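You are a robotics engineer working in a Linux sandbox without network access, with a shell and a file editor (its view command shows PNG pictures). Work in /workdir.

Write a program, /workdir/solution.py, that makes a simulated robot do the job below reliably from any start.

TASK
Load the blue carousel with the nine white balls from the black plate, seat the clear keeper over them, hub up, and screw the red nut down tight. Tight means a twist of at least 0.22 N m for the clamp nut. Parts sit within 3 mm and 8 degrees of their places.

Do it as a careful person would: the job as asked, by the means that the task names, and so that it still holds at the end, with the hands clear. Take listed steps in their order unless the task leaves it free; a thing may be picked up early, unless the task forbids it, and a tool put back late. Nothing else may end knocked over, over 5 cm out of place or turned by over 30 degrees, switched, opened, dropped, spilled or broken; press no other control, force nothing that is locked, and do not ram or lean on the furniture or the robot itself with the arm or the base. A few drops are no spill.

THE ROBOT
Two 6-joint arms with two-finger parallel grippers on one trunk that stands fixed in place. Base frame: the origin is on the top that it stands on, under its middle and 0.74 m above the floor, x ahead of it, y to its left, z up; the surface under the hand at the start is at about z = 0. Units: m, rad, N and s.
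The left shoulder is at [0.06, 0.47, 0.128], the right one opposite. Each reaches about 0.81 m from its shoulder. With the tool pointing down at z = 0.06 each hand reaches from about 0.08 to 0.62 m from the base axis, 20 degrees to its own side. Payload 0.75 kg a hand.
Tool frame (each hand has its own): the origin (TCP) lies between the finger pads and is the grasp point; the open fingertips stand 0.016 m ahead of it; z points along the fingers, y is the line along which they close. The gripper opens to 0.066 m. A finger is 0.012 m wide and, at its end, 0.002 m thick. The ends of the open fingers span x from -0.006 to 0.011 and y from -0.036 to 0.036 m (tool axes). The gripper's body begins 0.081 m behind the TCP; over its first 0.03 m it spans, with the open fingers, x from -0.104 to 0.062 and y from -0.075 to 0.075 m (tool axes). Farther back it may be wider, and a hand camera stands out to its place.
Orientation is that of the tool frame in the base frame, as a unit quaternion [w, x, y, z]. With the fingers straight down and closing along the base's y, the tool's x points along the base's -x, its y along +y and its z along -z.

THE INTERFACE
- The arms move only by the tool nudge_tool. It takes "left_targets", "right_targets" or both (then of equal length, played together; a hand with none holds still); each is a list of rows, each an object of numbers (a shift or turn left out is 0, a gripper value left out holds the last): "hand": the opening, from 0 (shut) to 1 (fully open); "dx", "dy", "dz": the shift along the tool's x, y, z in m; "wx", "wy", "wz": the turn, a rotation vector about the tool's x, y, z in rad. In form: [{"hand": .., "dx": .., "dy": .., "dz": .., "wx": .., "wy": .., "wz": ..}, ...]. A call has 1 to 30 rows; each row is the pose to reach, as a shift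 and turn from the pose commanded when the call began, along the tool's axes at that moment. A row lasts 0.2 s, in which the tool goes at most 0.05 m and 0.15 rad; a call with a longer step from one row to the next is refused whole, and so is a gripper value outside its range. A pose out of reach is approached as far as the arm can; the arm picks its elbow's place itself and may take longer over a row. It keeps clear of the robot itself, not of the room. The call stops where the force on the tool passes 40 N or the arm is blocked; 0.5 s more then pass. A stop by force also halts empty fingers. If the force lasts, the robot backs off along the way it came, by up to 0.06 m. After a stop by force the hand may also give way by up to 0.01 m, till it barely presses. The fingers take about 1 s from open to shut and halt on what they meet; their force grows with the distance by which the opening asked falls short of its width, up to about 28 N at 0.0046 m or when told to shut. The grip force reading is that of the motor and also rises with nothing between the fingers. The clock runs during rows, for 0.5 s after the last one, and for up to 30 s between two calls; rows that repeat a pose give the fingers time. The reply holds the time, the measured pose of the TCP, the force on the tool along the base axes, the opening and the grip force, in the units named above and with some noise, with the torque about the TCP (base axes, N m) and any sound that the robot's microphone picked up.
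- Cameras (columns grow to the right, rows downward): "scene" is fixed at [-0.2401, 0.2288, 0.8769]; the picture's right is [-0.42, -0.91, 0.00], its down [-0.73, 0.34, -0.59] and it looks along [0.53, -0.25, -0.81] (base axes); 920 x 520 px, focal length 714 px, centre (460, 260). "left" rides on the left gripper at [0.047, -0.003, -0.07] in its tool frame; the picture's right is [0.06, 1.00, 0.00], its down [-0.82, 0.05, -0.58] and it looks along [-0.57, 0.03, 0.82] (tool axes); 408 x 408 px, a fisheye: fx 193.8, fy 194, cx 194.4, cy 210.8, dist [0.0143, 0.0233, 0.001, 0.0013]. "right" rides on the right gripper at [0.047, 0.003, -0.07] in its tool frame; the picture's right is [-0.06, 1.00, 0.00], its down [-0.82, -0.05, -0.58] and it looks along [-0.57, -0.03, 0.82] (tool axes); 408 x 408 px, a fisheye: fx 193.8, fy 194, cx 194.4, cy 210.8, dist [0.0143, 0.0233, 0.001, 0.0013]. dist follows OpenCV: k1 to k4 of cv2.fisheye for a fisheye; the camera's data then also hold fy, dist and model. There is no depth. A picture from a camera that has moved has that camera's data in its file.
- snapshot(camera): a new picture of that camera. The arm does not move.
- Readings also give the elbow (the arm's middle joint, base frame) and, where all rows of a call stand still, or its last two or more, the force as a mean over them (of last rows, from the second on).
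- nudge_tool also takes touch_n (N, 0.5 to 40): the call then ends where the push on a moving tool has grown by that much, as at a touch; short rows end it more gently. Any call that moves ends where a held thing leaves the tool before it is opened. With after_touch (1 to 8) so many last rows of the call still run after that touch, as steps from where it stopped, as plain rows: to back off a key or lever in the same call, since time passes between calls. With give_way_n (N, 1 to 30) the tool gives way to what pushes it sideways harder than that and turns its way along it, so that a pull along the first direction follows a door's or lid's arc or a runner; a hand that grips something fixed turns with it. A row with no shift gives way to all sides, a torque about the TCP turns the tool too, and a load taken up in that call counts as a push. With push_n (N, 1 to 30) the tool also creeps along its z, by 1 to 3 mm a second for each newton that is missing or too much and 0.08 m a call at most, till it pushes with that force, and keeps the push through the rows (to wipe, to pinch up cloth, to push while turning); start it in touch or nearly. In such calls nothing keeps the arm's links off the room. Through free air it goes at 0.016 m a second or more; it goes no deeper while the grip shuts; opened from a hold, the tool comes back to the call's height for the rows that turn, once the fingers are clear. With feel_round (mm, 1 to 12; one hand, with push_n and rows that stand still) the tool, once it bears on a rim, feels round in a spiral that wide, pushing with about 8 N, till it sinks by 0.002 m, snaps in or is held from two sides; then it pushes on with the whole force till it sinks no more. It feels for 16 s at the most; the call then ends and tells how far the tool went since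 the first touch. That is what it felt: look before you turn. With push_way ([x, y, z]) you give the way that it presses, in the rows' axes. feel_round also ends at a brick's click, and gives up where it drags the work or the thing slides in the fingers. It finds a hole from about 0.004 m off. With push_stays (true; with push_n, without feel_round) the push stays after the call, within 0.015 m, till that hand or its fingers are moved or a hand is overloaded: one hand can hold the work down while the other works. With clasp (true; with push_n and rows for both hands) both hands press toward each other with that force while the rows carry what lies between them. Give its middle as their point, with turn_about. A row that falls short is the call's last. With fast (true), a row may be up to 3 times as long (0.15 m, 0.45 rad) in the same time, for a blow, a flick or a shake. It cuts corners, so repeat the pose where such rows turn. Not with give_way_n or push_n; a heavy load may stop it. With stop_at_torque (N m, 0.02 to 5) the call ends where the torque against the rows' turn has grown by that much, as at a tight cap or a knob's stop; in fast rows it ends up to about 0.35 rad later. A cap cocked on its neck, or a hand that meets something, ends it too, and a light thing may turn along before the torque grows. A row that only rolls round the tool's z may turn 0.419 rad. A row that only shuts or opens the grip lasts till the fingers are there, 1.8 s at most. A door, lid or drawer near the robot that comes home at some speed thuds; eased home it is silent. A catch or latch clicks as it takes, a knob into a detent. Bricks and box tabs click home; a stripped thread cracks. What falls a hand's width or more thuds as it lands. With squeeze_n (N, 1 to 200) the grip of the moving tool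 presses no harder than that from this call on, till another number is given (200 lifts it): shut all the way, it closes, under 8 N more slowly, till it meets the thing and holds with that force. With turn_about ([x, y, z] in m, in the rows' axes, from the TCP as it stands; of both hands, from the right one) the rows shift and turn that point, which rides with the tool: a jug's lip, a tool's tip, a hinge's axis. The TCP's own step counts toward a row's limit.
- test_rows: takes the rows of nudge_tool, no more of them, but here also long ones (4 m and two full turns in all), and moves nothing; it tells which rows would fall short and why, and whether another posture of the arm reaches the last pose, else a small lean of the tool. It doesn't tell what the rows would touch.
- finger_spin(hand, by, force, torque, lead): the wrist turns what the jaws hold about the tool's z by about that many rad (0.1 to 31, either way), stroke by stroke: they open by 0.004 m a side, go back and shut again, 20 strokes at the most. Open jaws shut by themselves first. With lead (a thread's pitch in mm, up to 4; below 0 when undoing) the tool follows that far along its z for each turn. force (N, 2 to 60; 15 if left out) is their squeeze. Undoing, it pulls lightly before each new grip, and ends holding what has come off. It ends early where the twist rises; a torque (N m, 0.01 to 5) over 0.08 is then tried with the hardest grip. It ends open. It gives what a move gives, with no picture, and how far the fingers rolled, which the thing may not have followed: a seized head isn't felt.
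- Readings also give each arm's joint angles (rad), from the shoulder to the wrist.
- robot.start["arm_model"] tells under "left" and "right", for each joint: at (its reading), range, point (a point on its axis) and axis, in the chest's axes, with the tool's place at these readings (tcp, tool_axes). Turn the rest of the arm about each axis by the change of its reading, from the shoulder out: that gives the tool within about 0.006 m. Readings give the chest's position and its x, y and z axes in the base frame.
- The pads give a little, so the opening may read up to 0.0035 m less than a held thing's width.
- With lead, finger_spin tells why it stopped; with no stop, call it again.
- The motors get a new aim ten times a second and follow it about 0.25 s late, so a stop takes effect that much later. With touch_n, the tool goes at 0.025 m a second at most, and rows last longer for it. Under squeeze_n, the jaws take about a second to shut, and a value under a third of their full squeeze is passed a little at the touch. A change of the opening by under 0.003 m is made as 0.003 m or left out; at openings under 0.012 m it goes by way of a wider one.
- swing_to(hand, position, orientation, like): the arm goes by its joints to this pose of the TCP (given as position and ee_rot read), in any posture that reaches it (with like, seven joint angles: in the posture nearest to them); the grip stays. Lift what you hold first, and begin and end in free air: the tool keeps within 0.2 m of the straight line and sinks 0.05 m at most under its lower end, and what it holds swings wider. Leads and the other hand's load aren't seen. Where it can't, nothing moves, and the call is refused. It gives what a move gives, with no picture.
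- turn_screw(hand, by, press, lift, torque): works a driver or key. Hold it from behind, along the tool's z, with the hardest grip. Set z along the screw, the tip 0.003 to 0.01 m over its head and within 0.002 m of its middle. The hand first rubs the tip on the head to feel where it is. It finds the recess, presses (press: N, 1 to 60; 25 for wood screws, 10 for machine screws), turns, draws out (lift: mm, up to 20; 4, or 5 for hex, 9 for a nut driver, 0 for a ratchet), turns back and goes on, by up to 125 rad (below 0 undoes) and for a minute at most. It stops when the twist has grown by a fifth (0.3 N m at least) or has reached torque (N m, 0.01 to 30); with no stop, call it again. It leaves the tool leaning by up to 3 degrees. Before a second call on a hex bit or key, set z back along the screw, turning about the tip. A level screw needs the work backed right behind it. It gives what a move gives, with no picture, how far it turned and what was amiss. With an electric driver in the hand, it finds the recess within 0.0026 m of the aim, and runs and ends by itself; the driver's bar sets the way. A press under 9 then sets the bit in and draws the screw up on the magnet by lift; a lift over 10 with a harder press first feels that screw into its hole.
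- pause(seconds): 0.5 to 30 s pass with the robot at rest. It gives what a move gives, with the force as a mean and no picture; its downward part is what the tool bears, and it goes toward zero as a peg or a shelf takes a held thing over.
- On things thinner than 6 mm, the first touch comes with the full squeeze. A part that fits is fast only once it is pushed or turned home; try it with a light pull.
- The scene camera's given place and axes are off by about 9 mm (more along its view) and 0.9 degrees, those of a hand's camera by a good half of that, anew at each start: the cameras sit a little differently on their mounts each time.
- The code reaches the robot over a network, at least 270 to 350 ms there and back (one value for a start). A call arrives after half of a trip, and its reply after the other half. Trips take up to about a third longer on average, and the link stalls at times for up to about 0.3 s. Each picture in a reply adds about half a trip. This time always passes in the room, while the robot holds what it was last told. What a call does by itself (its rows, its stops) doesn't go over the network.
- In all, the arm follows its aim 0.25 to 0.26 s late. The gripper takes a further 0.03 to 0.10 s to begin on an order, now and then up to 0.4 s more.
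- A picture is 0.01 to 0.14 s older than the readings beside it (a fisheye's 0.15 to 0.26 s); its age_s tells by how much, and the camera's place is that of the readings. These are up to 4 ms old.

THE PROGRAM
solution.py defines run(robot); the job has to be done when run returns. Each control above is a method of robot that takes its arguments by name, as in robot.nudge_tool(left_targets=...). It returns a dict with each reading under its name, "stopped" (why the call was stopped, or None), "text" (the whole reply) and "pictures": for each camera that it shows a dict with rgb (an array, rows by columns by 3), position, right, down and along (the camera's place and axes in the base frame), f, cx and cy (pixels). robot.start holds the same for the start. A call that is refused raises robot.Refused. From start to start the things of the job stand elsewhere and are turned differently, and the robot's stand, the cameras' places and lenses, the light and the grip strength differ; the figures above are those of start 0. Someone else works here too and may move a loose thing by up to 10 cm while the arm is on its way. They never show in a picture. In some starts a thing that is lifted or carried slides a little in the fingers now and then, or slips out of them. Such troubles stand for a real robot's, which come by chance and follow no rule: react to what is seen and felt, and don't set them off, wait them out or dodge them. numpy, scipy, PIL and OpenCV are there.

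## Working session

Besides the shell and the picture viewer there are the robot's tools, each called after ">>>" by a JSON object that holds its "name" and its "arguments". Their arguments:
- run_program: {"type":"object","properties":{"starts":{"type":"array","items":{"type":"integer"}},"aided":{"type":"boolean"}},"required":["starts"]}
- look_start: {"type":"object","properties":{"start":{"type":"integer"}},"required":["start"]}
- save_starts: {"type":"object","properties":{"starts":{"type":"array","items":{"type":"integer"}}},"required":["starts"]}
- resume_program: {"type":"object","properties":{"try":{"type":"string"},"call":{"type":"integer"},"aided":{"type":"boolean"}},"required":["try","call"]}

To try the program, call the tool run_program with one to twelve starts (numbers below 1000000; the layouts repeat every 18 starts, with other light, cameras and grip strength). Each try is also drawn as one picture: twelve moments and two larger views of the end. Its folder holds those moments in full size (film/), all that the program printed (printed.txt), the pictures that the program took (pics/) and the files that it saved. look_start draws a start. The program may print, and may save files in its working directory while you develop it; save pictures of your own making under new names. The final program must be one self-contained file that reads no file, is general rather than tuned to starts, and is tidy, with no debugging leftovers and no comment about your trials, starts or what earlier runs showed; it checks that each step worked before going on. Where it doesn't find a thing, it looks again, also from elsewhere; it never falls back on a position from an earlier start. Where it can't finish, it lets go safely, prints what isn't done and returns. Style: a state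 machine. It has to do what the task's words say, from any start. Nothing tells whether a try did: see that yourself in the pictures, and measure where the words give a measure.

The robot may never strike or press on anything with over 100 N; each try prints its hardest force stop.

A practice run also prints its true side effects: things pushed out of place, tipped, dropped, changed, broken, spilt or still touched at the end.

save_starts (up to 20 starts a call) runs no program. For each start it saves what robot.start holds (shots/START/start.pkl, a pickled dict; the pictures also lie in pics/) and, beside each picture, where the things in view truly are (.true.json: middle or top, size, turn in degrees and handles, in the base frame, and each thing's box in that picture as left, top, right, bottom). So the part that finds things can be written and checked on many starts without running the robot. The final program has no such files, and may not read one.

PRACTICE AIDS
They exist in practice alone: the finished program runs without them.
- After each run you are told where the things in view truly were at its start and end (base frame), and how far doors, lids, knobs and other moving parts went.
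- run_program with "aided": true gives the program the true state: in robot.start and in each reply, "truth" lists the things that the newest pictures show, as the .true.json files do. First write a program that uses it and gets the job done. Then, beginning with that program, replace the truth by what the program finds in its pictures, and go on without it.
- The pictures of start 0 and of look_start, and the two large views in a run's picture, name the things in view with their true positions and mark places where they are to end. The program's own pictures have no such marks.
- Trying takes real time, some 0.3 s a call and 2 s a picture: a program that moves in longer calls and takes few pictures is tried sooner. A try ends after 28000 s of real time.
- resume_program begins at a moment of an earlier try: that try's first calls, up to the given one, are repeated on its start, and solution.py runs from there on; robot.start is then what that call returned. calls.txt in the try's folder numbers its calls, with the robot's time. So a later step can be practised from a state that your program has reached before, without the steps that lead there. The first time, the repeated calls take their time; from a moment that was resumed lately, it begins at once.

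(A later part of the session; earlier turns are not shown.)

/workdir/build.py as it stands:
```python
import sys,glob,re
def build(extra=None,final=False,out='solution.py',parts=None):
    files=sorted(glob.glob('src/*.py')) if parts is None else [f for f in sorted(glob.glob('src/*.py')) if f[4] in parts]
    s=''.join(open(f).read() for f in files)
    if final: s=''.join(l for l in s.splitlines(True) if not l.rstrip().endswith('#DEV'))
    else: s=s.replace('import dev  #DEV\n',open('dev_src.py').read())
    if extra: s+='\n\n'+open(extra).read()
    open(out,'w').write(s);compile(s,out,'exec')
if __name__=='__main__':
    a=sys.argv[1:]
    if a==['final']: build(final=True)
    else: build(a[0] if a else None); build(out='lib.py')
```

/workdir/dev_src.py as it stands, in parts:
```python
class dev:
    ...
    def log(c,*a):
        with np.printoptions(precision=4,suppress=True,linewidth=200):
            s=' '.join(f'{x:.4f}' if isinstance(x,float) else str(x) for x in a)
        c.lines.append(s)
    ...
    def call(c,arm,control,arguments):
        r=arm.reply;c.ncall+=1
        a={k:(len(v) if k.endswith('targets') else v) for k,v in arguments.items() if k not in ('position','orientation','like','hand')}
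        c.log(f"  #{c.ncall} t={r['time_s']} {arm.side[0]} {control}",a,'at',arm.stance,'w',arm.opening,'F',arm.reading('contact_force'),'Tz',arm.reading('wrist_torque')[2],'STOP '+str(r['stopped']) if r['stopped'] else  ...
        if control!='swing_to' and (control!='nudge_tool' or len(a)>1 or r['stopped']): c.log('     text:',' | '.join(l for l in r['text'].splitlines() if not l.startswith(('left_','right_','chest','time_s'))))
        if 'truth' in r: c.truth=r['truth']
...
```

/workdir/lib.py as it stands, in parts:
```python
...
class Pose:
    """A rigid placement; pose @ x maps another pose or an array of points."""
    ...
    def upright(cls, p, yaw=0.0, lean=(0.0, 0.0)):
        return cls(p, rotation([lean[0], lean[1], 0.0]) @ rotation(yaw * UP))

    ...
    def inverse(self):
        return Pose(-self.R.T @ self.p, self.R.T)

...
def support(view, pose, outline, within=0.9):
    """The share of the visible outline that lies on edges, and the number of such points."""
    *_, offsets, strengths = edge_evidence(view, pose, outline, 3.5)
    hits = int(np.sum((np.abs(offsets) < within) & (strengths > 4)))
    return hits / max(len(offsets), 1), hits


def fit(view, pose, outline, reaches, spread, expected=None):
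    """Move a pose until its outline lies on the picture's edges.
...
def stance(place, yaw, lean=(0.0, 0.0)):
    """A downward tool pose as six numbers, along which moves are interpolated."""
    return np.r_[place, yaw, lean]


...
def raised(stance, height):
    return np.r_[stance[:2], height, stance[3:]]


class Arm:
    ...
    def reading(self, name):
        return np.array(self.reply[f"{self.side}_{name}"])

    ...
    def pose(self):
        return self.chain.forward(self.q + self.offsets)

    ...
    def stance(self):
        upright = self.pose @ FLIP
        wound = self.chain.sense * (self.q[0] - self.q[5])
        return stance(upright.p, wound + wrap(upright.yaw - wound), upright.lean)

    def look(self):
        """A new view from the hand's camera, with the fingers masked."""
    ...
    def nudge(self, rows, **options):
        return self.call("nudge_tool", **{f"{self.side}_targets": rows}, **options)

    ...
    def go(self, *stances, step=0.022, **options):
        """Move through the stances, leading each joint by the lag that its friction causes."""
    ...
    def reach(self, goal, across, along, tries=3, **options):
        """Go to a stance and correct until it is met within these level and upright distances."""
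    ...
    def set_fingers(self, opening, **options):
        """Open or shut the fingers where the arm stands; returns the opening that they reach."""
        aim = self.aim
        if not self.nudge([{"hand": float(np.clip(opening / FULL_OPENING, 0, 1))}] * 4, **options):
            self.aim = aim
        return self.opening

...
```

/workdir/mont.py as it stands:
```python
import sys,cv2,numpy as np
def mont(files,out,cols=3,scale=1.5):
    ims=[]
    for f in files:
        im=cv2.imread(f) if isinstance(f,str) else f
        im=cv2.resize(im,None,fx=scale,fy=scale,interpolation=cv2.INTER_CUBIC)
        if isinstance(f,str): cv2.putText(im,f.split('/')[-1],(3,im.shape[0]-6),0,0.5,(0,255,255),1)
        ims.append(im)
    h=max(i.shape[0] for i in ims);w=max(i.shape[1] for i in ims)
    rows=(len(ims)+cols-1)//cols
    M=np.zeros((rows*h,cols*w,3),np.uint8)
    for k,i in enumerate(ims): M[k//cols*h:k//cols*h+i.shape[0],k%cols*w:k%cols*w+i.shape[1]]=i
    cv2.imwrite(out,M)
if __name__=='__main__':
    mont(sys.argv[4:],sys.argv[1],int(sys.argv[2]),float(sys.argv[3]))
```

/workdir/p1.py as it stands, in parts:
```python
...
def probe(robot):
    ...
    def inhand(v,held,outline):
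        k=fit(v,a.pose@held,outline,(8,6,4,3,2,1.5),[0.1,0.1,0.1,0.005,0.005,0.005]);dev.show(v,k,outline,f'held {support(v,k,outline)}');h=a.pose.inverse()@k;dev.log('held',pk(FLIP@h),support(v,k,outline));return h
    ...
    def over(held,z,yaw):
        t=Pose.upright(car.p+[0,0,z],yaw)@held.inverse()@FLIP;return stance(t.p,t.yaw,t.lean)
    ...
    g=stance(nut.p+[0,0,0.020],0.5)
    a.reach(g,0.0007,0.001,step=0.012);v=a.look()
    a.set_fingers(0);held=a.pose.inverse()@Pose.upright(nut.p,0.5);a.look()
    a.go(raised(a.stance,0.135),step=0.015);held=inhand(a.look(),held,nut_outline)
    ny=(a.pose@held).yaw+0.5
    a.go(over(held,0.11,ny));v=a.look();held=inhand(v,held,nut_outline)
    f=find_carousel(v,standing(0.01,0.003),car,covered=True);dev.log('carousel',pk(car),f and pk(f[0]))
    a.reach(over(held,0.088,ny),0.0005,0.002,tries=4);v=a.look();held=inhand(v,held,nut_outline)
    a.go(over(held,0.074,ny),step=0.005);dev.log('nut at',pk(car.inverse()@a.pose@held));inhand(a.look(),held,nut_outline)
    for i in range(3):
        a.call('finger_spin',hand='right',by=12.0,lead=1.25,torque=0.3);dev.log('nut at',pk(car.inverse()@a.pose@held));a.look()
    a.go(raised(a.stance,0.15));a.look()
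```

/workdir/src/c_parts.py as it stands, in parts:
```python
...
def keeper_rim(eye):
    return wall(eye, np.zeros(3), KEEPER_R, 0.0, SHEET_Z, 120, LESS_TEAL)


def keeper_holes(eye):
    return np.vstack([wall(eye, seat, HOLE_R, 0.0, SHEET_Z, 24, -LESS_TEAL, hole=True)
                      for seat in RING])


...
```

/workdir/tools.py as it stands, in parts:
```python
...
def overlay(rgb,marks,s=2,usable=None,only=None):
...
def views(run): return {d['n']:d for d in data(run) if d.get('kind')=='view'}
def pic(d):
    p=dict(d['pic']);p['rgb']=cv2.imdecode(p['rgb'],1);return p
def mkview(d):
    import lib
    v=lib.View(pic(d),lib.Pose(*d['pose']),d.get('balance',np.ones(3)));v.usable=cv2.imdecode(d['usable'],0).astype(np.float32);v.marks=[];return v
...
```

```bash
cd /workdir && cut -c1-330 runs/005_start0/log.txt
```

```text
  #1 t=2.1 r nudge_tool {'right_targets': 4} at [ 0.3496 -0.0528  0.2274  0.004  -0.014   0.01  ] w 0.0661 F [ 8.8 12.7  6.5] Tz -0.0100  {"right joints allow a turn about the tool's z of": [2.094, -4.014]}
posture [1.1807 0.0593 1.626  0.0001 1.4571 0.03  ]
  #2 t=3.1 r swing_to {} at [ 0.3499 -0.0531  0.2273  0.002  -0.016   0.008 ] w 0.0661 F [3.8 4.8 2.1] Tz 0.0400  
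  #3 t=7.6 r nudge_tool {'right_targets': 18} at [ 0.2024 -0.1214  0.192   1.1505  0.0044  0.0005] w 0.0661 F [-0.4 -0.5 -2.1] Tz 0.0200  {"right joints allow a turn about the tool's z of": [2.967, -2.967]}
   off [-0.0563  1.5613  2.      0.4868  4.4451  0.4984]
   view 0 right
   view 1 right
calibration [-1.5343 -1.2658  0.5565  2.2095  3.6293  0.2725] [-0.0062  0.0053 -0.0189] [0.0637 0.0355 0.0373] [ 0.2348 -0.0292  0.    ] 
 [[-0.0031  0.0082 -0.0186  0.0242 -0.0649 -0.0011]]
posture [ 1.0451  0.2846  1.4996  0.2013  1.388  -0.6955]
  #6 t=12.5 r nudge_tool {'right_targets': 12} at [ 0.2423 -0.0784  0.1405  1.6982  0.0767  0.1828] w 0.0661 F [ 1.   1.8 -0.9] Tz -0.0100  {"right joints allow a turn about the tool's z of": [3.665, -2.269]}
   off [ 1.0265  0.397   0.5402 -1.8369 -0.3955 -1.756 ]
   view 2 right
calibration [-1.7835  0.4532 -1.5578  2.2024  4.0013 -1.326 ] [-0.0513 -0.0345 -0.0626] [0.1154 0.0063 0.0091] [ 0.2373 -0.0206  0.    ] 
 [[ 0.0622  0.0474 -0.1624  0.1115 -0.0276  0.0381]
 [-0.0636 -0.033   0.1375 -0.0519 -0.0712 -0.0384]]
posture [ 1.4094  0.3761  1.3637 -0.222   1.3555  1.6012]
  #8 t=17.7 r nudge_tool {'right_targets': 18} at [ 0.1886 -0.0212  0.1391  0.1248  0.0212 -0.1614] w 0.0661 F [-1.7 -9.2 -0.8] Tz -0.0600  {"right joints allow a turn about the tool's z of": [1.745, -4.363]}
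  #9 t=20.4 r nudge_tool {'right_targets': 9} at [ 0.1789 -0.012   0.1394 -0.1479  0.0093 -0.2214] w 0.0661 F [ 0.   4.3 -0.5] Tz -0.0400  {"right joints allow a turn about the tool's z of": [1.396, -4.538]}
   off [ 0.8665 -0.3326 -0.6145  2.1194 -5.8367  1.6583]
   view 3 right
calibration [-1.7115 -0.1557 -0.8428  1.7842  4.1037 -2.0372] [-0.2242 -0.1907 -0.2207] [0.0414 0.0628 0.1694] [ 0.236  -0.0251  0.    ] 
 [[-0.0077  0.1653 -0.0619 -0.2987 -0.4294 -0.0694]
 [-0.1747  0.005   0.7614 -0.4956 -0.3849 -0.013 ]
 [ 0.1802 -0.1592 -0.7092  0.3911 -0.1306  0.0825]]
posture [ 1.4651 -0.2017  2.159  -0.1074  0.8996  0.7691]
  #11 t=25.0 r nudge_tool {'right_targets': 15} at [ 0.1124 -0.1395  0.1308  0.7533  0.279  -0.1137] w 0.0661 F [ 1.3  2.5 -1.7] Tz -0.0400  {"right joints allow a turn about the tool's z of": [2.269, -3.84]}
   off [0.7375 1.4745 0.83   3.285  2.2366 1.9865]
   view 4 right
calibration [-1.6805  0.1503 -1.2257  1.7039  4.0124 -2.2707] [-0.2494  0.1912 -0.265 ] [0.1283 0.0959 0.2018] [ 0.2373 -0.0226  0.    ] 
 [[-0.5794  0.2084  0.2411 -0.1371 -0.5429 -0.0299]
 [-0.3117 -0.5215  0.5265 -0.3839 -0.671   0.0467]
 [-0.5291  0.0259 -0.8962  0.7274 -0.1838  0.2022]
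 [ 1.4188  0.3001 -0.0531  0.0559 -0.4243 -0.2187]]
posture [1.2213 0.3591 1.4242 0.0005 1.359  0.4704]
  #13 t=28.8 r nudge_tool {'right_targets': 11} at [ 0.2149 -0.0444  0.126   0.7527 -0.0032 -0.0003] w 0.0661 F [-1.8 -5.6 -1.8] Tz 0.0300  {"right joints allow a turn about the tool's z of": [2.443, -3.491]}
   off [-0.4543 -1.3327  0.956   2.659  -3.2364 -0.2666]
   view 5 right
calibration [-1.6978  0.1771 -1.2506  1.7114  4.0146 -2.3712] [-0.2849  0.2811 -0.2586] [0.1388 0.0864 0.2194] [ 0.2373 -0.0225  0.    ] 
 [[-0.5202  0.2274  0.2088 -0.1474 -0.5056 -0.0214]
 [-0.1372 -0.5217  0.4916 -0.3757 -0.6638  0.055 ]
 [-0.3507 -0.0626 -0.956   0.6923 -0.147   0.2059]
 [ 1.5218  0.3754 -0.0459  0.0194 -0.4364 -0.2186]
 [-0.5151 -0.0054  0.1101  0.1288 -0.1036 -0.0206]]
  #15 t=33.7 r nudge_tool {'right_targets': 16} at [ 0.2289 -0.3049  0.1317  0.3     0.003  -0.0042] w 0.0661 F [-1.4 -1.8 -0.2] Tz -0.0300  {"right joints allow a turn about the tool's z of": [2.443, -3.491]}
   off [ 0.8291  0.6617  1.7483 -0.0278  2.9782 -4.1663]
   view 6 right
keeper [ 0.2759 -0.289   0.0033 -0.2443  0.0058 -0.0115]
  #17 t=36.3 r nudge_tool {'right_targets': 4} at [ 0.2296 -0.3042  0.1316  0.2998  0.0053 -0.008 ] w 0.0500 F [ 1.2  1.6 -0.1] Tz 0.0200  {"right joints allow a turn about the tool's z of": [2.443, -3.491]}
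  #18 t=38.9 r nudge_tool {'right_targets': 8} at [ 0.2759 -0.2884  0.0701  0.2998  0.      0.0003] w 0.0500 F [-0.7 -0.6  0.5] Tz -0.0400  {"right joints allow a turn about the tool's z of": [2.618, -3.491]}
   off [-0.0147  0.612   0.087  -0.204   0.0456  0.2739]
   view 7 right
keeper [ 0.2766 -0.2895  0.0028 -0.2414  0.0069 -0.0125]
  #20 t=42.0 r nudge_tool {'right_targets': 8} at [ 0.2791 -0.2889  0.0253  0.2958 -0.0024 -0.0018] w 0.0500 F [ 1.   1.1 -0.3] Tz -0.0500  {"right joints allow a turn about the tool's z of": [2.618, -3.491]}
   off [ 0.5641 -0.0557 -0.4472 -4.1635 -2.365  -1.8247]
   view 8 right
keeper [ 0.2772 -0.2899  0.0023 -0.2441  0.007  -0.012 ]
  #22 t=44.7 r nudge_tool {'right_targets': 4} at [ 0.2792 -0.2889  0.0254  0.2958 -0.0023 -0.0018] w 0.0308 F [0.6 0.4 0.8] Tz -0.0400  {"right joints allow a turn about the tool's z of": [2.618, -3.491]}
   view 9 right
  #24 t=48.5 r nudge_tool {'right_targets': 12} at [ 0.2785 -0.2882  0.1339  0.2975  0.0014 -0.0038] w 0.0308 F [ 1.3  1.2 -2. ] Tz -0.0600  {"right joints allow a turn about the tool's z of": [2.618, -3.491]}
   off [-0.6235  0.5979 -1.1036  2.2733  4.0202 -1.2109]
   view 10 right
held [-0.0021 -0.0001 -0.0227 -0.5375  0.0077 -0.0146] (0.7464788732394366, 212)
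  #26 t=53.5 r nudge_tool {'right_targets': 17} at [ 0.2372 -0.0192  0.1324  1.0961 -0.0186 -0.0032] w 0.0308 F [1.6 5.6 0.9] Tz 0.0300  {"right joints allow a turn about the tool's z of": [2.793, -3.142]}
   off [-0.9469  1.0082 -0.28   -0.5656 -2.1012 -2.9877]
   view 11 right
held [-0.0021 -0.0001 -0.0228 -0.5385  0.0066 -0.0124] (0.528169014084507, 150)
carousel [ 0.2373 -0.0225  0.     -0.139   0.      0.    ] [ 0.2359 -0.0228 -0.0004 -0.1372 -0.0007 -0.0013]
  #28 t=56.0 r nudge_tool {'right_targets': 5} at [ 0.2384 -0.0222  0.1116  1.0944 -0.0215  0.0019] w 0.0308 F [ -3.7 -10.5  -5.7] Tz 0.0400  {"right joints allow a turn about the tool's z of": [2.793, -3.142]}
   off [ 0.344  -1.9181 -1.1725 -3.3013 -7.4348  2.1709]
  #29 t=58.0 r nudge_tool {'right_targets': 5} at [ 0.2385 -0.0181  0.1145  1.1017 -0.0068 -0.0036] w 0.0308 F [ 0.9  2.1 -1. ] Tz 0.0200  {"right joints allow a turn about the tool's z of": [2.793, -3.142]}
   off [ 0.3692  2.1055  1.7787  3.9901  7.2217 -3.3747]
  #30 t=59.9 r nudge_tool {'right_targets': 5} at [ 0.2386 -0.02    0.1122  1.0942 -0.0132 -0.005 ] w 0.0308 F [1.9 6.5 0.8] Tz 0.0000  {"right joints allow a turn about the tool's z of": [2.793, -3.142]}
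   off [ 0.5397  0.2334 -0.4934 -3.5358  0.79   -4.7434]
  #31 t=61.8 r nudge_tool {'right_targets': 5} at [ 0.2388 -0.0212  0.1125  1.1018 -0.015   0.0033] w 0.0308 F [-0.9 -3.1 -2. ] Tz 0.0100  {"right joints allow a turn about the tool's z of": [2.793, -3.142]}
   off [ 0.7545 -0.9243 -0.2048  4.0699 -0.9653  3.5406]
   view 12 right
held [-0.002  -0.0001 -0.0228 -0.539   0.0059 -0.0127] (0.5316901408450704, 151)
carousel [ 0.2373 -0.0225  0.     -0.139   0.      0.    ] [ 0.2362 -0.0228 -0.0004 -0.1376 -0.0013 -0.0012]
  #33 t=64.8 r nudge_tool {'right_targets': 8} at [ 0.2377 -0.0204  0.0956  1.0959 -0.0172  0.0018] w 0.0308 F [ 2.8  7.4 -0.1] Tz -0.0300  {"right joints allow a turn about the tool's z of": [2.793, -3.142]}
   off [-0.3721 -0.0655 -1.2046 -2.3332 -3.2052  1.274 ]
keeper at [-0.0004 -0.0002  0.0728  0.6958 -0.0033  0.0008]
   view 13 right
held [-0.002  -0.     -0.0228 -0.5396  0.0059 -0.0133] (0.5035211267605634, 143)
  #35 t=68.3 r nudge_tool {'right_targets': 10} at [ 0.2382 -0.0202  0.0694  1.0963 -0.0137 -0.0014] w 0.0308 F [ 2.7  6.7 -0.4] Tz -0.0500  {"right joints allow a turn about the tool's z of": [2.793, -3.142]}
   off [ 0.1154  0.1227  0.614  -1.8502  0.2377 -1.9344]
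keeper at [ 0.0001  0.0002  0.0466  0.6963  0.0005 -0.0019]
   view 14 right
held [-0.002  -0.0001 -0.0229 -0.542   0.0056 -0.0138] (0.4154929577464789, 118)
  #37 t=70.8 r nudge_tool {'right_targets': 4} at [ 0.2383 -0.0202  0.0694  1.0963 -0.0137 -0.0014] w 0.0497 F [1.  5.9 0.6] Tz -0.0600  {"right joints allow a turn about the tool's z of": [2.793, -3.142]}
  #38 t=73.1 r nudge_tool {'right_targets': 7} at [ 0.238  -0.0204  0.1284  1.1004 -0.0231  0.0012] w 0.0497 F [ 2.   4.7 -0.2] Tz -0.0100  {"right joints allow a turn about the tool's z of": [2.793, -3.142]}
   off [-0.3    -0.2492 -1.5873  4.085  -9.3469  2.6518]
   view 15 right
carousel [ 0.2373 -0.0225  0.     -0.139   0.      0.    ] [ 0.2359 -0.023  -0.0007 -0.1382 -0.0002 -0.0018]
  #40 t=77.2 r nudge_tool {'right_targets': 13} at [ 0.3818 -0.1474  0.1196  0.5008 -0.0009 -0.0036] w 0.0497 F [4.9 5.5 0.9] Tz 0.0000  {"right joints allow a turn about the tool's z of": [2.618, -3.316]}
   off [-0.0749 -0.185  -0.4174  0.8334 -0.9102 -3.5511]
   view 16 right
nut [ 0.3941 -0.1275  0.0003 -0.0054  0.0027 -0.0023]
  #42 t=80.2 r nudge_tool {'right_targets': 7} at [ 0.3936 -0.1282  0.0598  0.4994 -0.0032 -0.0007] w 0.0497 F [-4.7 -6.3 -2.8] Tz -0.0300  {"right joints allow a turn about the tool's z of": [2.618, -3.316]}
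   off [-0.4484 -0.779  -0.1763 -0.6427 -3.2474 -0.676 ]
   view 17 right
nut [ 0.3942 -0.1284  0.0014  0.0069  0.0014 -0.0009]
  #44 t=83.3 r nudge_tool {'right_targets': 8} at [ 0.394  -0.1288  0.0213  0.5011 -0.0024  0.0008] w 0.0497 F [ 1.4  1.5 -0.3] Tz -0.0400  {"right joints allow a turn about the tool's z of": [2.618, -3.316]}
   off [-0.1496 -0.393  -0.0734  1.0704 -2.4311  0.8179]
   view 18 right
  #46 t=85.8 r nudge_tool {'right_targets': 4} at [ 0.3942 -0.1287  0.0214  0.5011 -0.0024  0.0008] w 0.0325 F [ 0.  -0.9 -0.3] Tz -0.0100  {"right joints allow a turn about the tool's z of": [2.618, -3.316]}
   view 19 right
  #48 t=89.6 r nudge_tool {'right_targets': 12} at [ 0.3936 -0.1281  0.1329  0.5035 -0.0062  0.0017] w 0.0318 F [-3.  -2.7 -3.8] Tz -0.0300  {"right joints allow a turn about the tool's z of": [2.618, -3.316]}
   off [-0.3869  0.6132 -2.1069  4.8266 -2.932   2.3042]
   view 20 right
held [ 0.0016 -0.0004 -0.0205 -0.0011 -0.0053 -0.0274] (1.0, 65)
  #50 t=93.7 r nudge_tool {'right_targets': 13} at [ 0.2361 -0.0219  0.1295  1.0046 -0.0177  0.0225] w 0.0318 F [ 5.2 13.9  1.6] Tz -0.0300  {"right joints allow a turn about the tool's z of": [2.793, -3.142]}
   off [-0.3838  1.3215 -1.0978  1.2702  2.5297  3.254 ]
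   view 21 right
held [ 0.0015 -0.0004 -0.0211 -0.0015 -0.0191  0.0068] (0.8923076923076924, 58)
carousel [ 0.2373 -0.0225  0.     -0.139   0.      0.    ] [ 0.236  -0.0226 -0.0007 -0.1375 -0.0014 -0.0021]
  #52 t=96.5 r nudge_tool {'right_targets': 5} at [ 0.2373 -0.0231  0.1083  1.0017  0.018   0.0087] w 0.0318 F [ 2.7  8.5 -0.7] Tz -0.0500  {"right joints allow a turn about the tool's z of": [2.793, -3.142]}
   off [ 0.8986  0.7729 -0.7653 -2.0104  2.0294 -3.7579]
  #53 t=98.4 r nudge_tool {'right_targets': 5} at [ 0.2354 -0.0251  0.1092  1.0091  0.0155  0.0143] w 0.0318 F [-3.2 -7.7 -3.8] Tz -0.0300  {"right joints allow a turn about the tool's z of": [2.793, -3.142]}
   off [-0.9752 -1.2547  0.1081  5.3935 -0.4973  1.84  ]
  #54 t=100.3 r nudge_tool {'right_targets': 5} at [ 0.2365 -0.0252  0.1087  1.0018  0.0099  0.0114] w 0.0318 F [-3.6 -8.7 -4.9] Tz 0.0000  {"right joints allow a turn about the tool's z of": [2.793, -3.142]}
   off [ 0.1262 -1.3046 -0.3798 -1.9126 -6.0186 -1.0739]
  #55 t=102.2 r nudge_tool {'right_targets': 5} at [ 0.2365 -0.0239  0.1096  1.0037  0.0163  0.0125] w 0.0318 F [ 1.   3.8 -1.1] Tz -0.0400  {"right joints allow a turn about the tool's z of": [2.793, -3.142]}
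   off [ 0.1516 -0.0067  0.4868 -0.0066  0.2952 -0.0383]
   view 22 right
held [ 0.0016 -0.0003 -0.0212 -0.0014  0.0015 -0.0018] (0.8461538461538461, 55)
  #57 t=105.0 r nudge_tool {'right_targets': 7} at [ 0.2371 -0.0236  0.0977  1.0004  0.0023 -0.0018] w 0.0318 F [0.9 2.7 0.8] Tz 0.0100  {"right joints allow a turn about the tool's z of": [2.793, -3.142]}
   off [ 0.9928  0.0698  2.5168 -3.2914  4.6192 -1.5321]
nut at [ 0.001   0.0003  0.0765  1.1379  0.0048 -0.0009]
   view 23 right
held [ 0.0015 -0.0003 -0.0211 -0.0014  0.004   0.002 ] (0.9076923076923077, 59)
  #59 t=153.8 r finger_spin {'by': 12.0, 'lead': 1.25, 'torque': 0.3} at [ 0.2369 -0.0233  0.0993 -1.8024  0.0027  0.0054] w 0.0329 F [ 4.7 12.6  5.8] Tz 0.0600 STOP the arm has no room for the strokes {'fingers rolled': 3.508, 'strokes': 7}
     text: fingers rolled: 3.508 | strokes: 7 | stopped: the arm has no room for the strokes
nut at [-0.0009 -0.0025  0.0781 -1.6649 -0.0001  0.0044]
   view 24 right
  #61 t=216.2 r finger_spin {'by': 12.0, 'lead': 1.25, 'torque': 0.3} at [ 0.2372 -0.0232  0.0977 -1.3855  0.0077  0.0117] w 0.0504 F [ 4.2 10.   2.2] Tz -0.0300  {'fingers rolled': 6.877, 'strokes': 7}
     text: fingers rolled: 6.877 | strokes: 7
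nut at [-0.     -0.0022  0.0765 -1.248   0.0048  0.0107]
   view 25 right
  #63 t=265.6 r finger_spin {'by': 12.0, 'lead': 1.25, 'torque': 0.3} at [ 0.2369 -0.0236  0.0976 -1.6417  0.0036  0.0148] w 0.0333 F [-0.4 -0.7  0.6] Tz 0.0100 STOP the arm has no room for the strokes {'fingers rolled': 3.194, 'strokes': 5}
     text: fingers rolled: 3.194 | strokes: 5 | stopped: the arm has no room for the strokes
nut at [-0.0008 -0.0027  0.0765 -1.5041 -0.0002  0.0136]
   view 26 right
  #65 t=267.2 r swing_to {} at [ 0.2368 -0.0236  0.0977 -1.646   0.0036  0.0147] w 0.0329 F [-0.4  1.5 -1. ] Tz 0.0000  
  #66 t=269.5 r nudge_tool {'right_targets': 7} at [ 0.2382 -0.0261  0.1315 -1.6405 -0.0287  0.0322] w 0.0329 F [  7.7  19.  -10.9] Tz -0.0100  {"right joints allow a turn about the tool's z of": [0.175, -5.934]}
   off [  0.1666  -1.3391 -18.4553   5.122  -34.6877  13.5979]
   view 27 right
```

View /workdir/runs/005_start0/film.png

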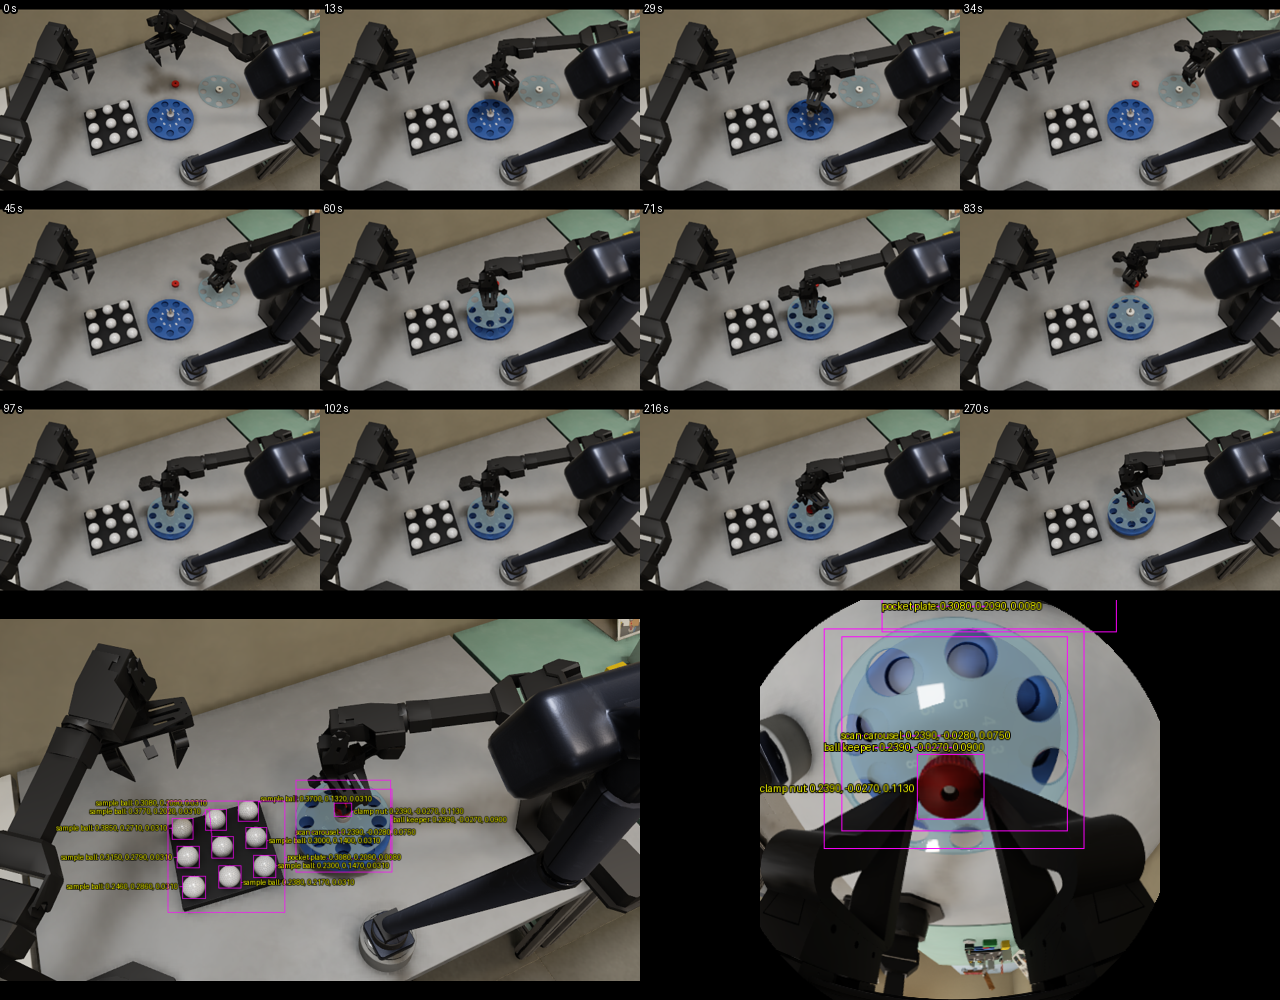

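```bash
cd /workdir && python3 tools.py 005_start0 1.15 4 10 12 14 15 18 19 22 23 24 25 26 27
```

```text
(no output)
```

View /workdir/pics/a.png

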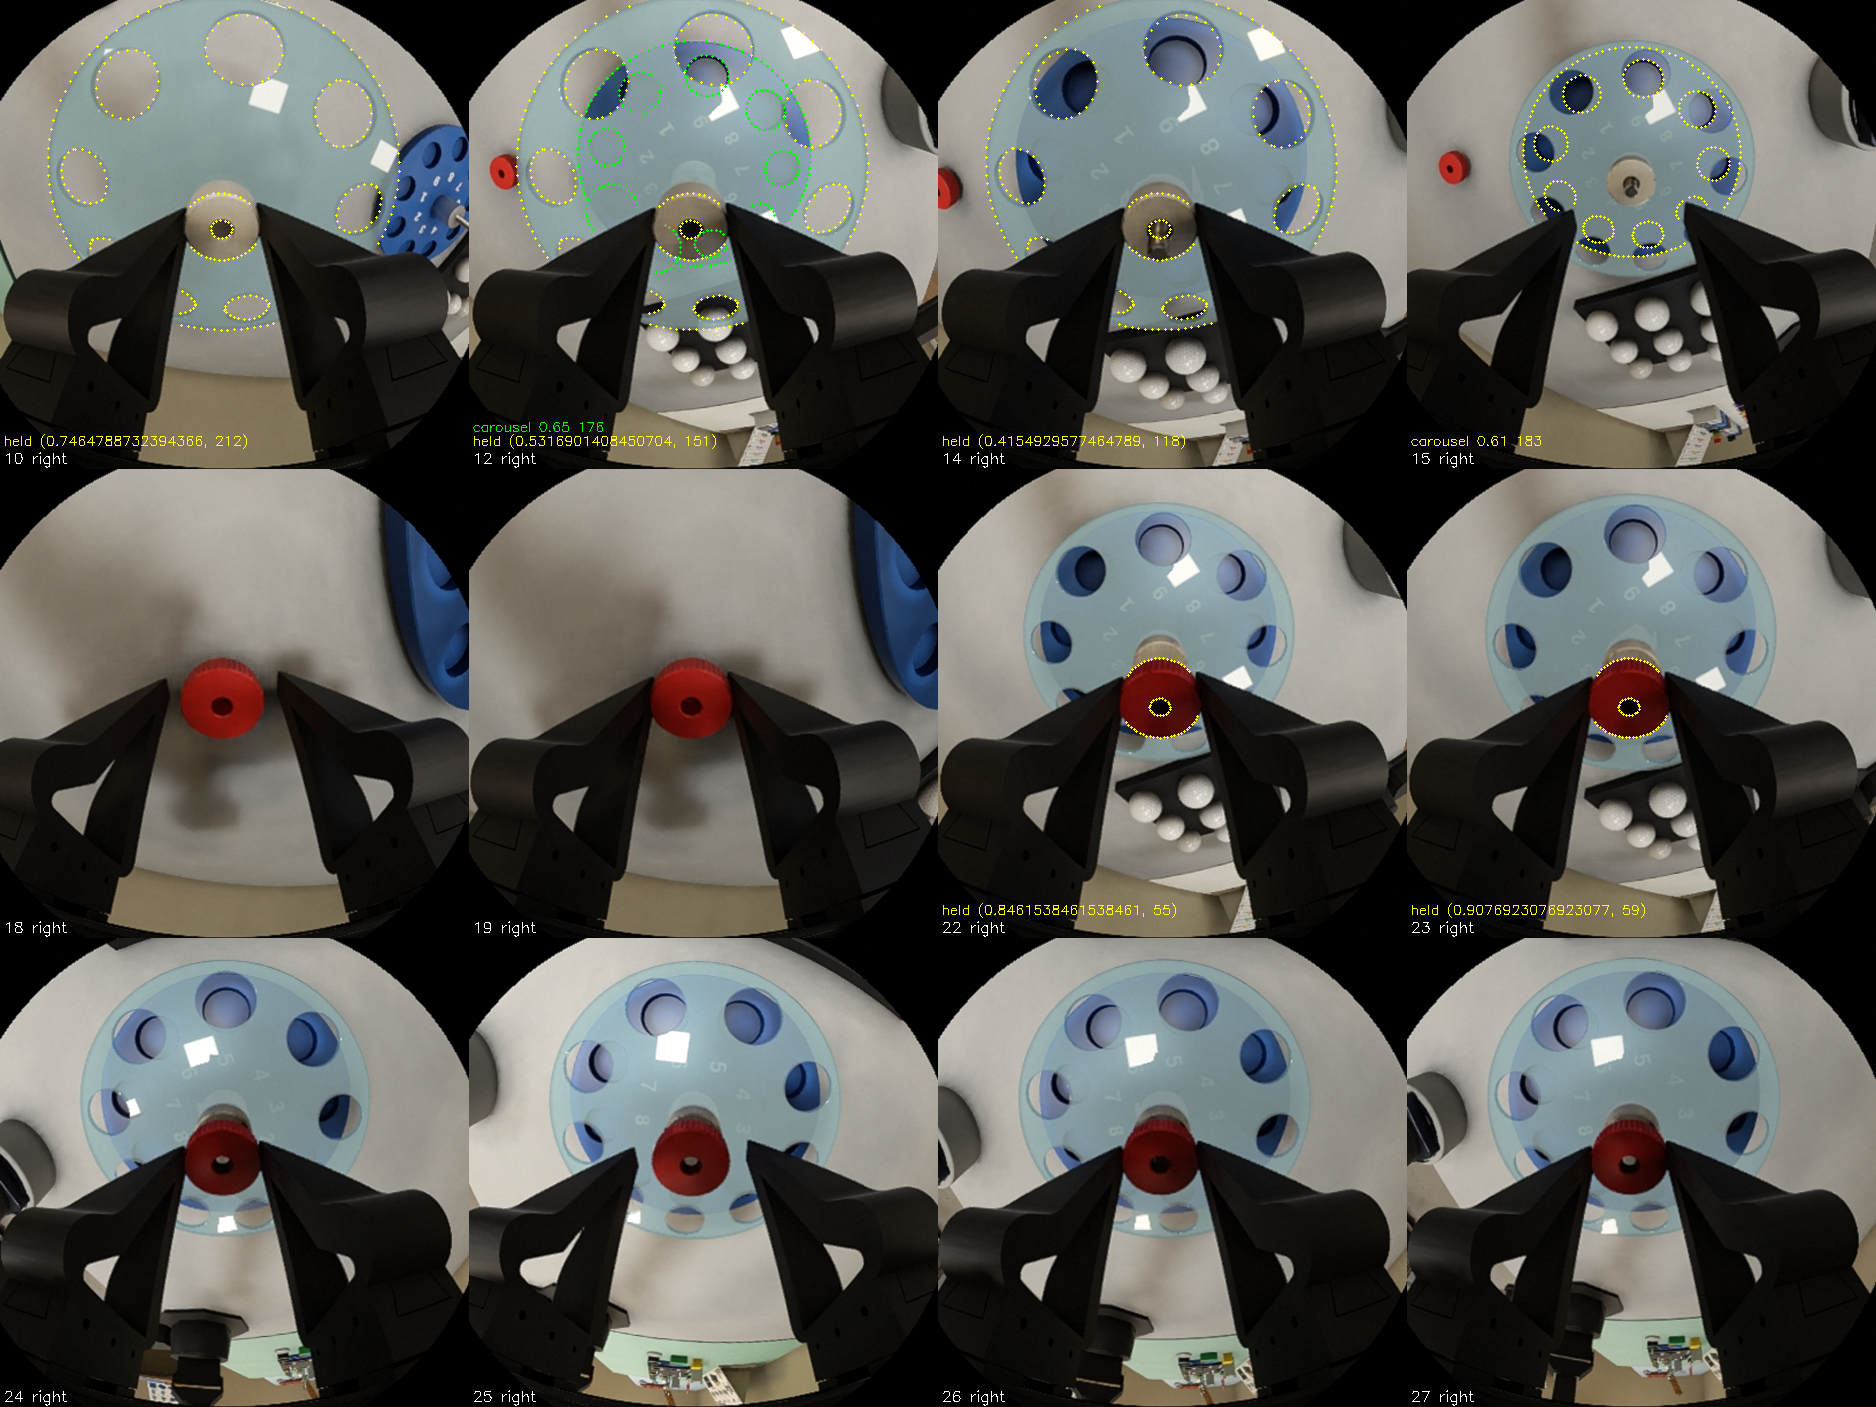

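```bash
cd /workdir && cat > g8.py <<'EOF'
from tools import *; from lib import *; import lib
V=views('005_start0')
def pk(pose): return np.r_[pose.p,pose.yaw,pose.lean]
car=Pose.upright([0.236,-0.0226,0],-0.138)
for n in range(18,28):
    d=V[n];v=mkview(d);tool=Pose(*d['tool'])
    k=fit(v,Pose.upright(tool@np.array([0,0,0.022])),nut_outline,(8,6,4,3,2,1.5),[0.02,0.02,0.1,0.005,0.005,0.01])
    kp=None
    if n>20:
        c=Pose.upright([0.236,-0.0226,0.0468+(0.034 if n==27 else 0)],-0.138)
        kp=fit(v,c,lambda e:np.vstack([keeper_rim(e),keeper_holes(e)]),(8,6,4,3,2,1.5),[0.03,0.03,0.1,0.005,0.005,0.01])
    print(n,pk(k),support(v,k,nut_outline),(tool.inverse()@k).p*1000,kp and pk(kp))
im=[overlay(pic(V[n])['rgb'][100:300,100:300],[],4.5) for n in (18,23,25,14)]
mont(im,'pics/a.png',2,1)
EOF
python3 g8.py
```

```text
18 [ 0.3947 -0.1287  0.0013  0.0004  0.0055 -0.0074] (0.9166666666666666, 77) [-0.7757 -0.2584 19.8591] None
19 [ 0.3948 -0.1286  0.0014 -0.0001  0.004  -0.0065] (0.9242424242424242, 61) [-0.7377 -0.2013 19.945 ] None
20 [ 0.3944 -0.1278  0.1125 -0.     -0.0002 -0.0057] (0.9230769230769231, 60) [-1.361  -0.2831 20.4305] None
21 [ 0.236  -0.0207  0.1075 -0.0001 -0.0045  0.0069] (0.8461538461538461, 55) [-1.8376 -0.4511 21.349 ] [ 0.2362 -0.0219  0.0467 -0.1371 -0.0018 -0.0019]
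22 [ 0.2367 -0.0226  0.0882  0.      0.0006  0.0005] (0.8615384615384616, 56) [-1.4985 -0.4637 21.0887] [ 0.2366 -0.0223  0.0465 -0.1399  0.0053 -0.006 ]
23 [ 0.2375 -0.0224  0.0763 -0.0001  0.0032  0.0003] (0.8923076923076924, 58) [-1.4675 -0.3311 21.0844] [ 0.2364 -0.0224  0.0466 -0.1385  0.0029 -0.0066]
24 [ 0.2373 -0.025   0.0711 -0.      0.0001 -0.0001] (0.7971014492753623, 55) [-0.2376 -0.0392 27.9212] [ 0.2383 -0.0238  0.0468 -0.1455  0.0054 -0.0084]
25 [ 0.2377 -0.0245  0.0698 -0.0002  0.0028 -0.0021] (0.7619047619047619, 64) [-0.3363 -0.1923 27.5296] [ 0.2382 -0.0233  0.0466 -0.1411  0.005  -0.0136]
26 [ 0.2376 -0.0249  0.0689  0.      0.0005 -0.0017] (0.8260869565217391, 57) [-0.2898  0.0925 28.4709] [ 0.2385 -0.0236  0.0466 -0.1461  0.0041 -0.0084]
27 [ 0.2384 -0.0284  0.1029  0.      0.0036 -0.0004] (0.8260869565217391, 57) [-0.025   0.2108 28.5569] [ 0.2386 -0.0277  0.0807 -0.1233 -0.0153 -0.0028]
```

View /workdir/pics/a.png

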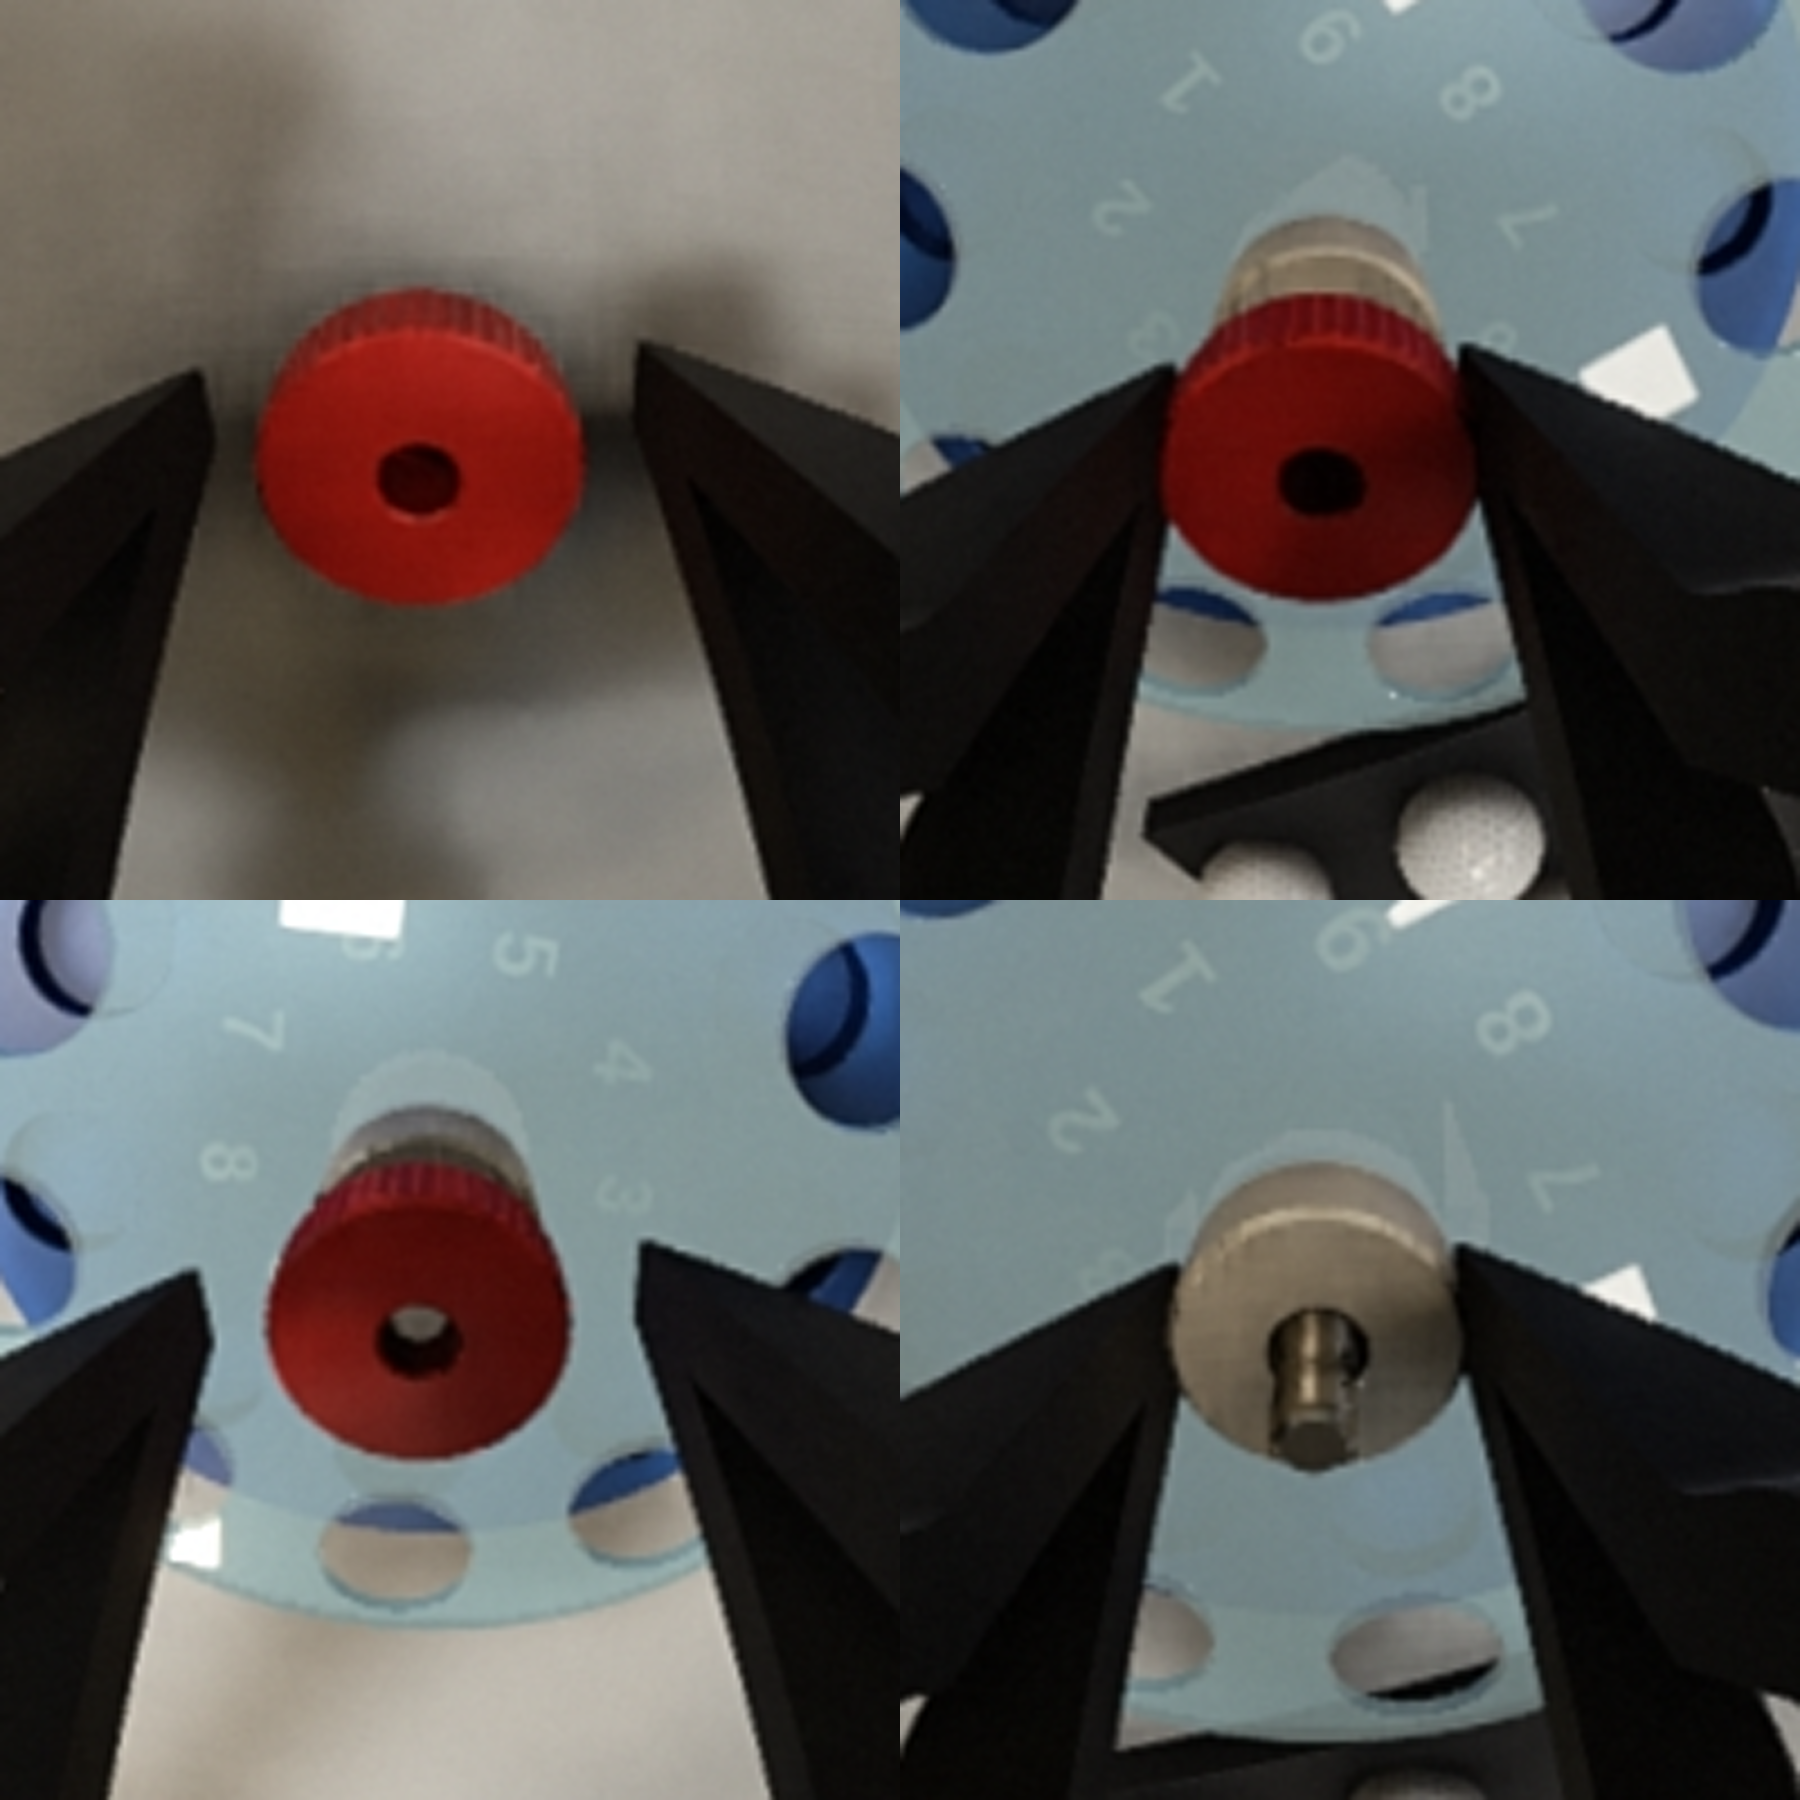

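```bash
cd /workdir && python3 - <<'EOF'
s=open('p1.py').read()
i=s.index("    a.go(over(held,0.074,ny),step=0.005)")
s=s[:i]+'''    a.go(over(held,0.068,ny),step=0.005);dev.log('nut at',pk(car.inverse()@a.pose@held));inhand(a.look(),held,nut_outline)
    nut=a.pose@held
    def see():
        nonlocal nut
        v=a.look();nut=fit(v,Pose(nut.p),nut_outline,(8,6,4,3,2,1.5),[0.005,0.005,0.1,0.005,0.005,0.01]);dev.log('nut',nut.p,support(v,nut,nut_outline))
        r=a.call('pause',seconds=0.5) if False else None
    for i in range(16):
        a.set_fingers(0.046)
        st=stance(nut.p+[0,0,0.020],1.7);a.go(st);see()
        st=stance(nut.p+[0,0,0.020],1.7);a.reach(st,0.0008,0.0015)
        a.set_fingers(0)
        dev.log([t for t in a.reply.get('truth',[]) if 'ball' not in t['name'][-4:] and 'plate' not in t['name']])
        q0=a.q[5]
        stop=a.nudge([dict(wz=0.2*k,dz=0.2*k/6.28*0.00125) for k in range(1,16)],stop_at_torque=0.12)
        dev.log('turned',a.q[5]-q0)
        if stop: break
    see()
    for i in range(25):
        a.nudge([dict(wz=0.02)]*3);dev.log('q6',a.q[5],'T',a.reading('wrist_torque'))
        if i%4==3: see();dev.log([(t['name'],t['yaw'],t['centre']) for t in a.reply.get('truth',[]) if 'ball' not in t['name'][-4:] and 'plate' not in t['name']])
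        if abs(a.reading('wrist_torque')[2])>0.7: break
    a.set_fingers(0.05)
    a.go(raised(a.stance,0.15));a.look();a.call('pause',seconds=0.5);dev.log(a.reply.get('truth'))
'''
open('p2.py','w').write(s)
s=open('dev_src.py').read()
s=s.replace("""('left_','right_','chest','time_s','text','stopped','pictures','truth')""","""('left','right','chest','time_s','text','stopped','pictures','truth')""")
open('dev_src.py','w').write(s)
EOF
python3 build.py p2.py
```

```text
(no output)
```

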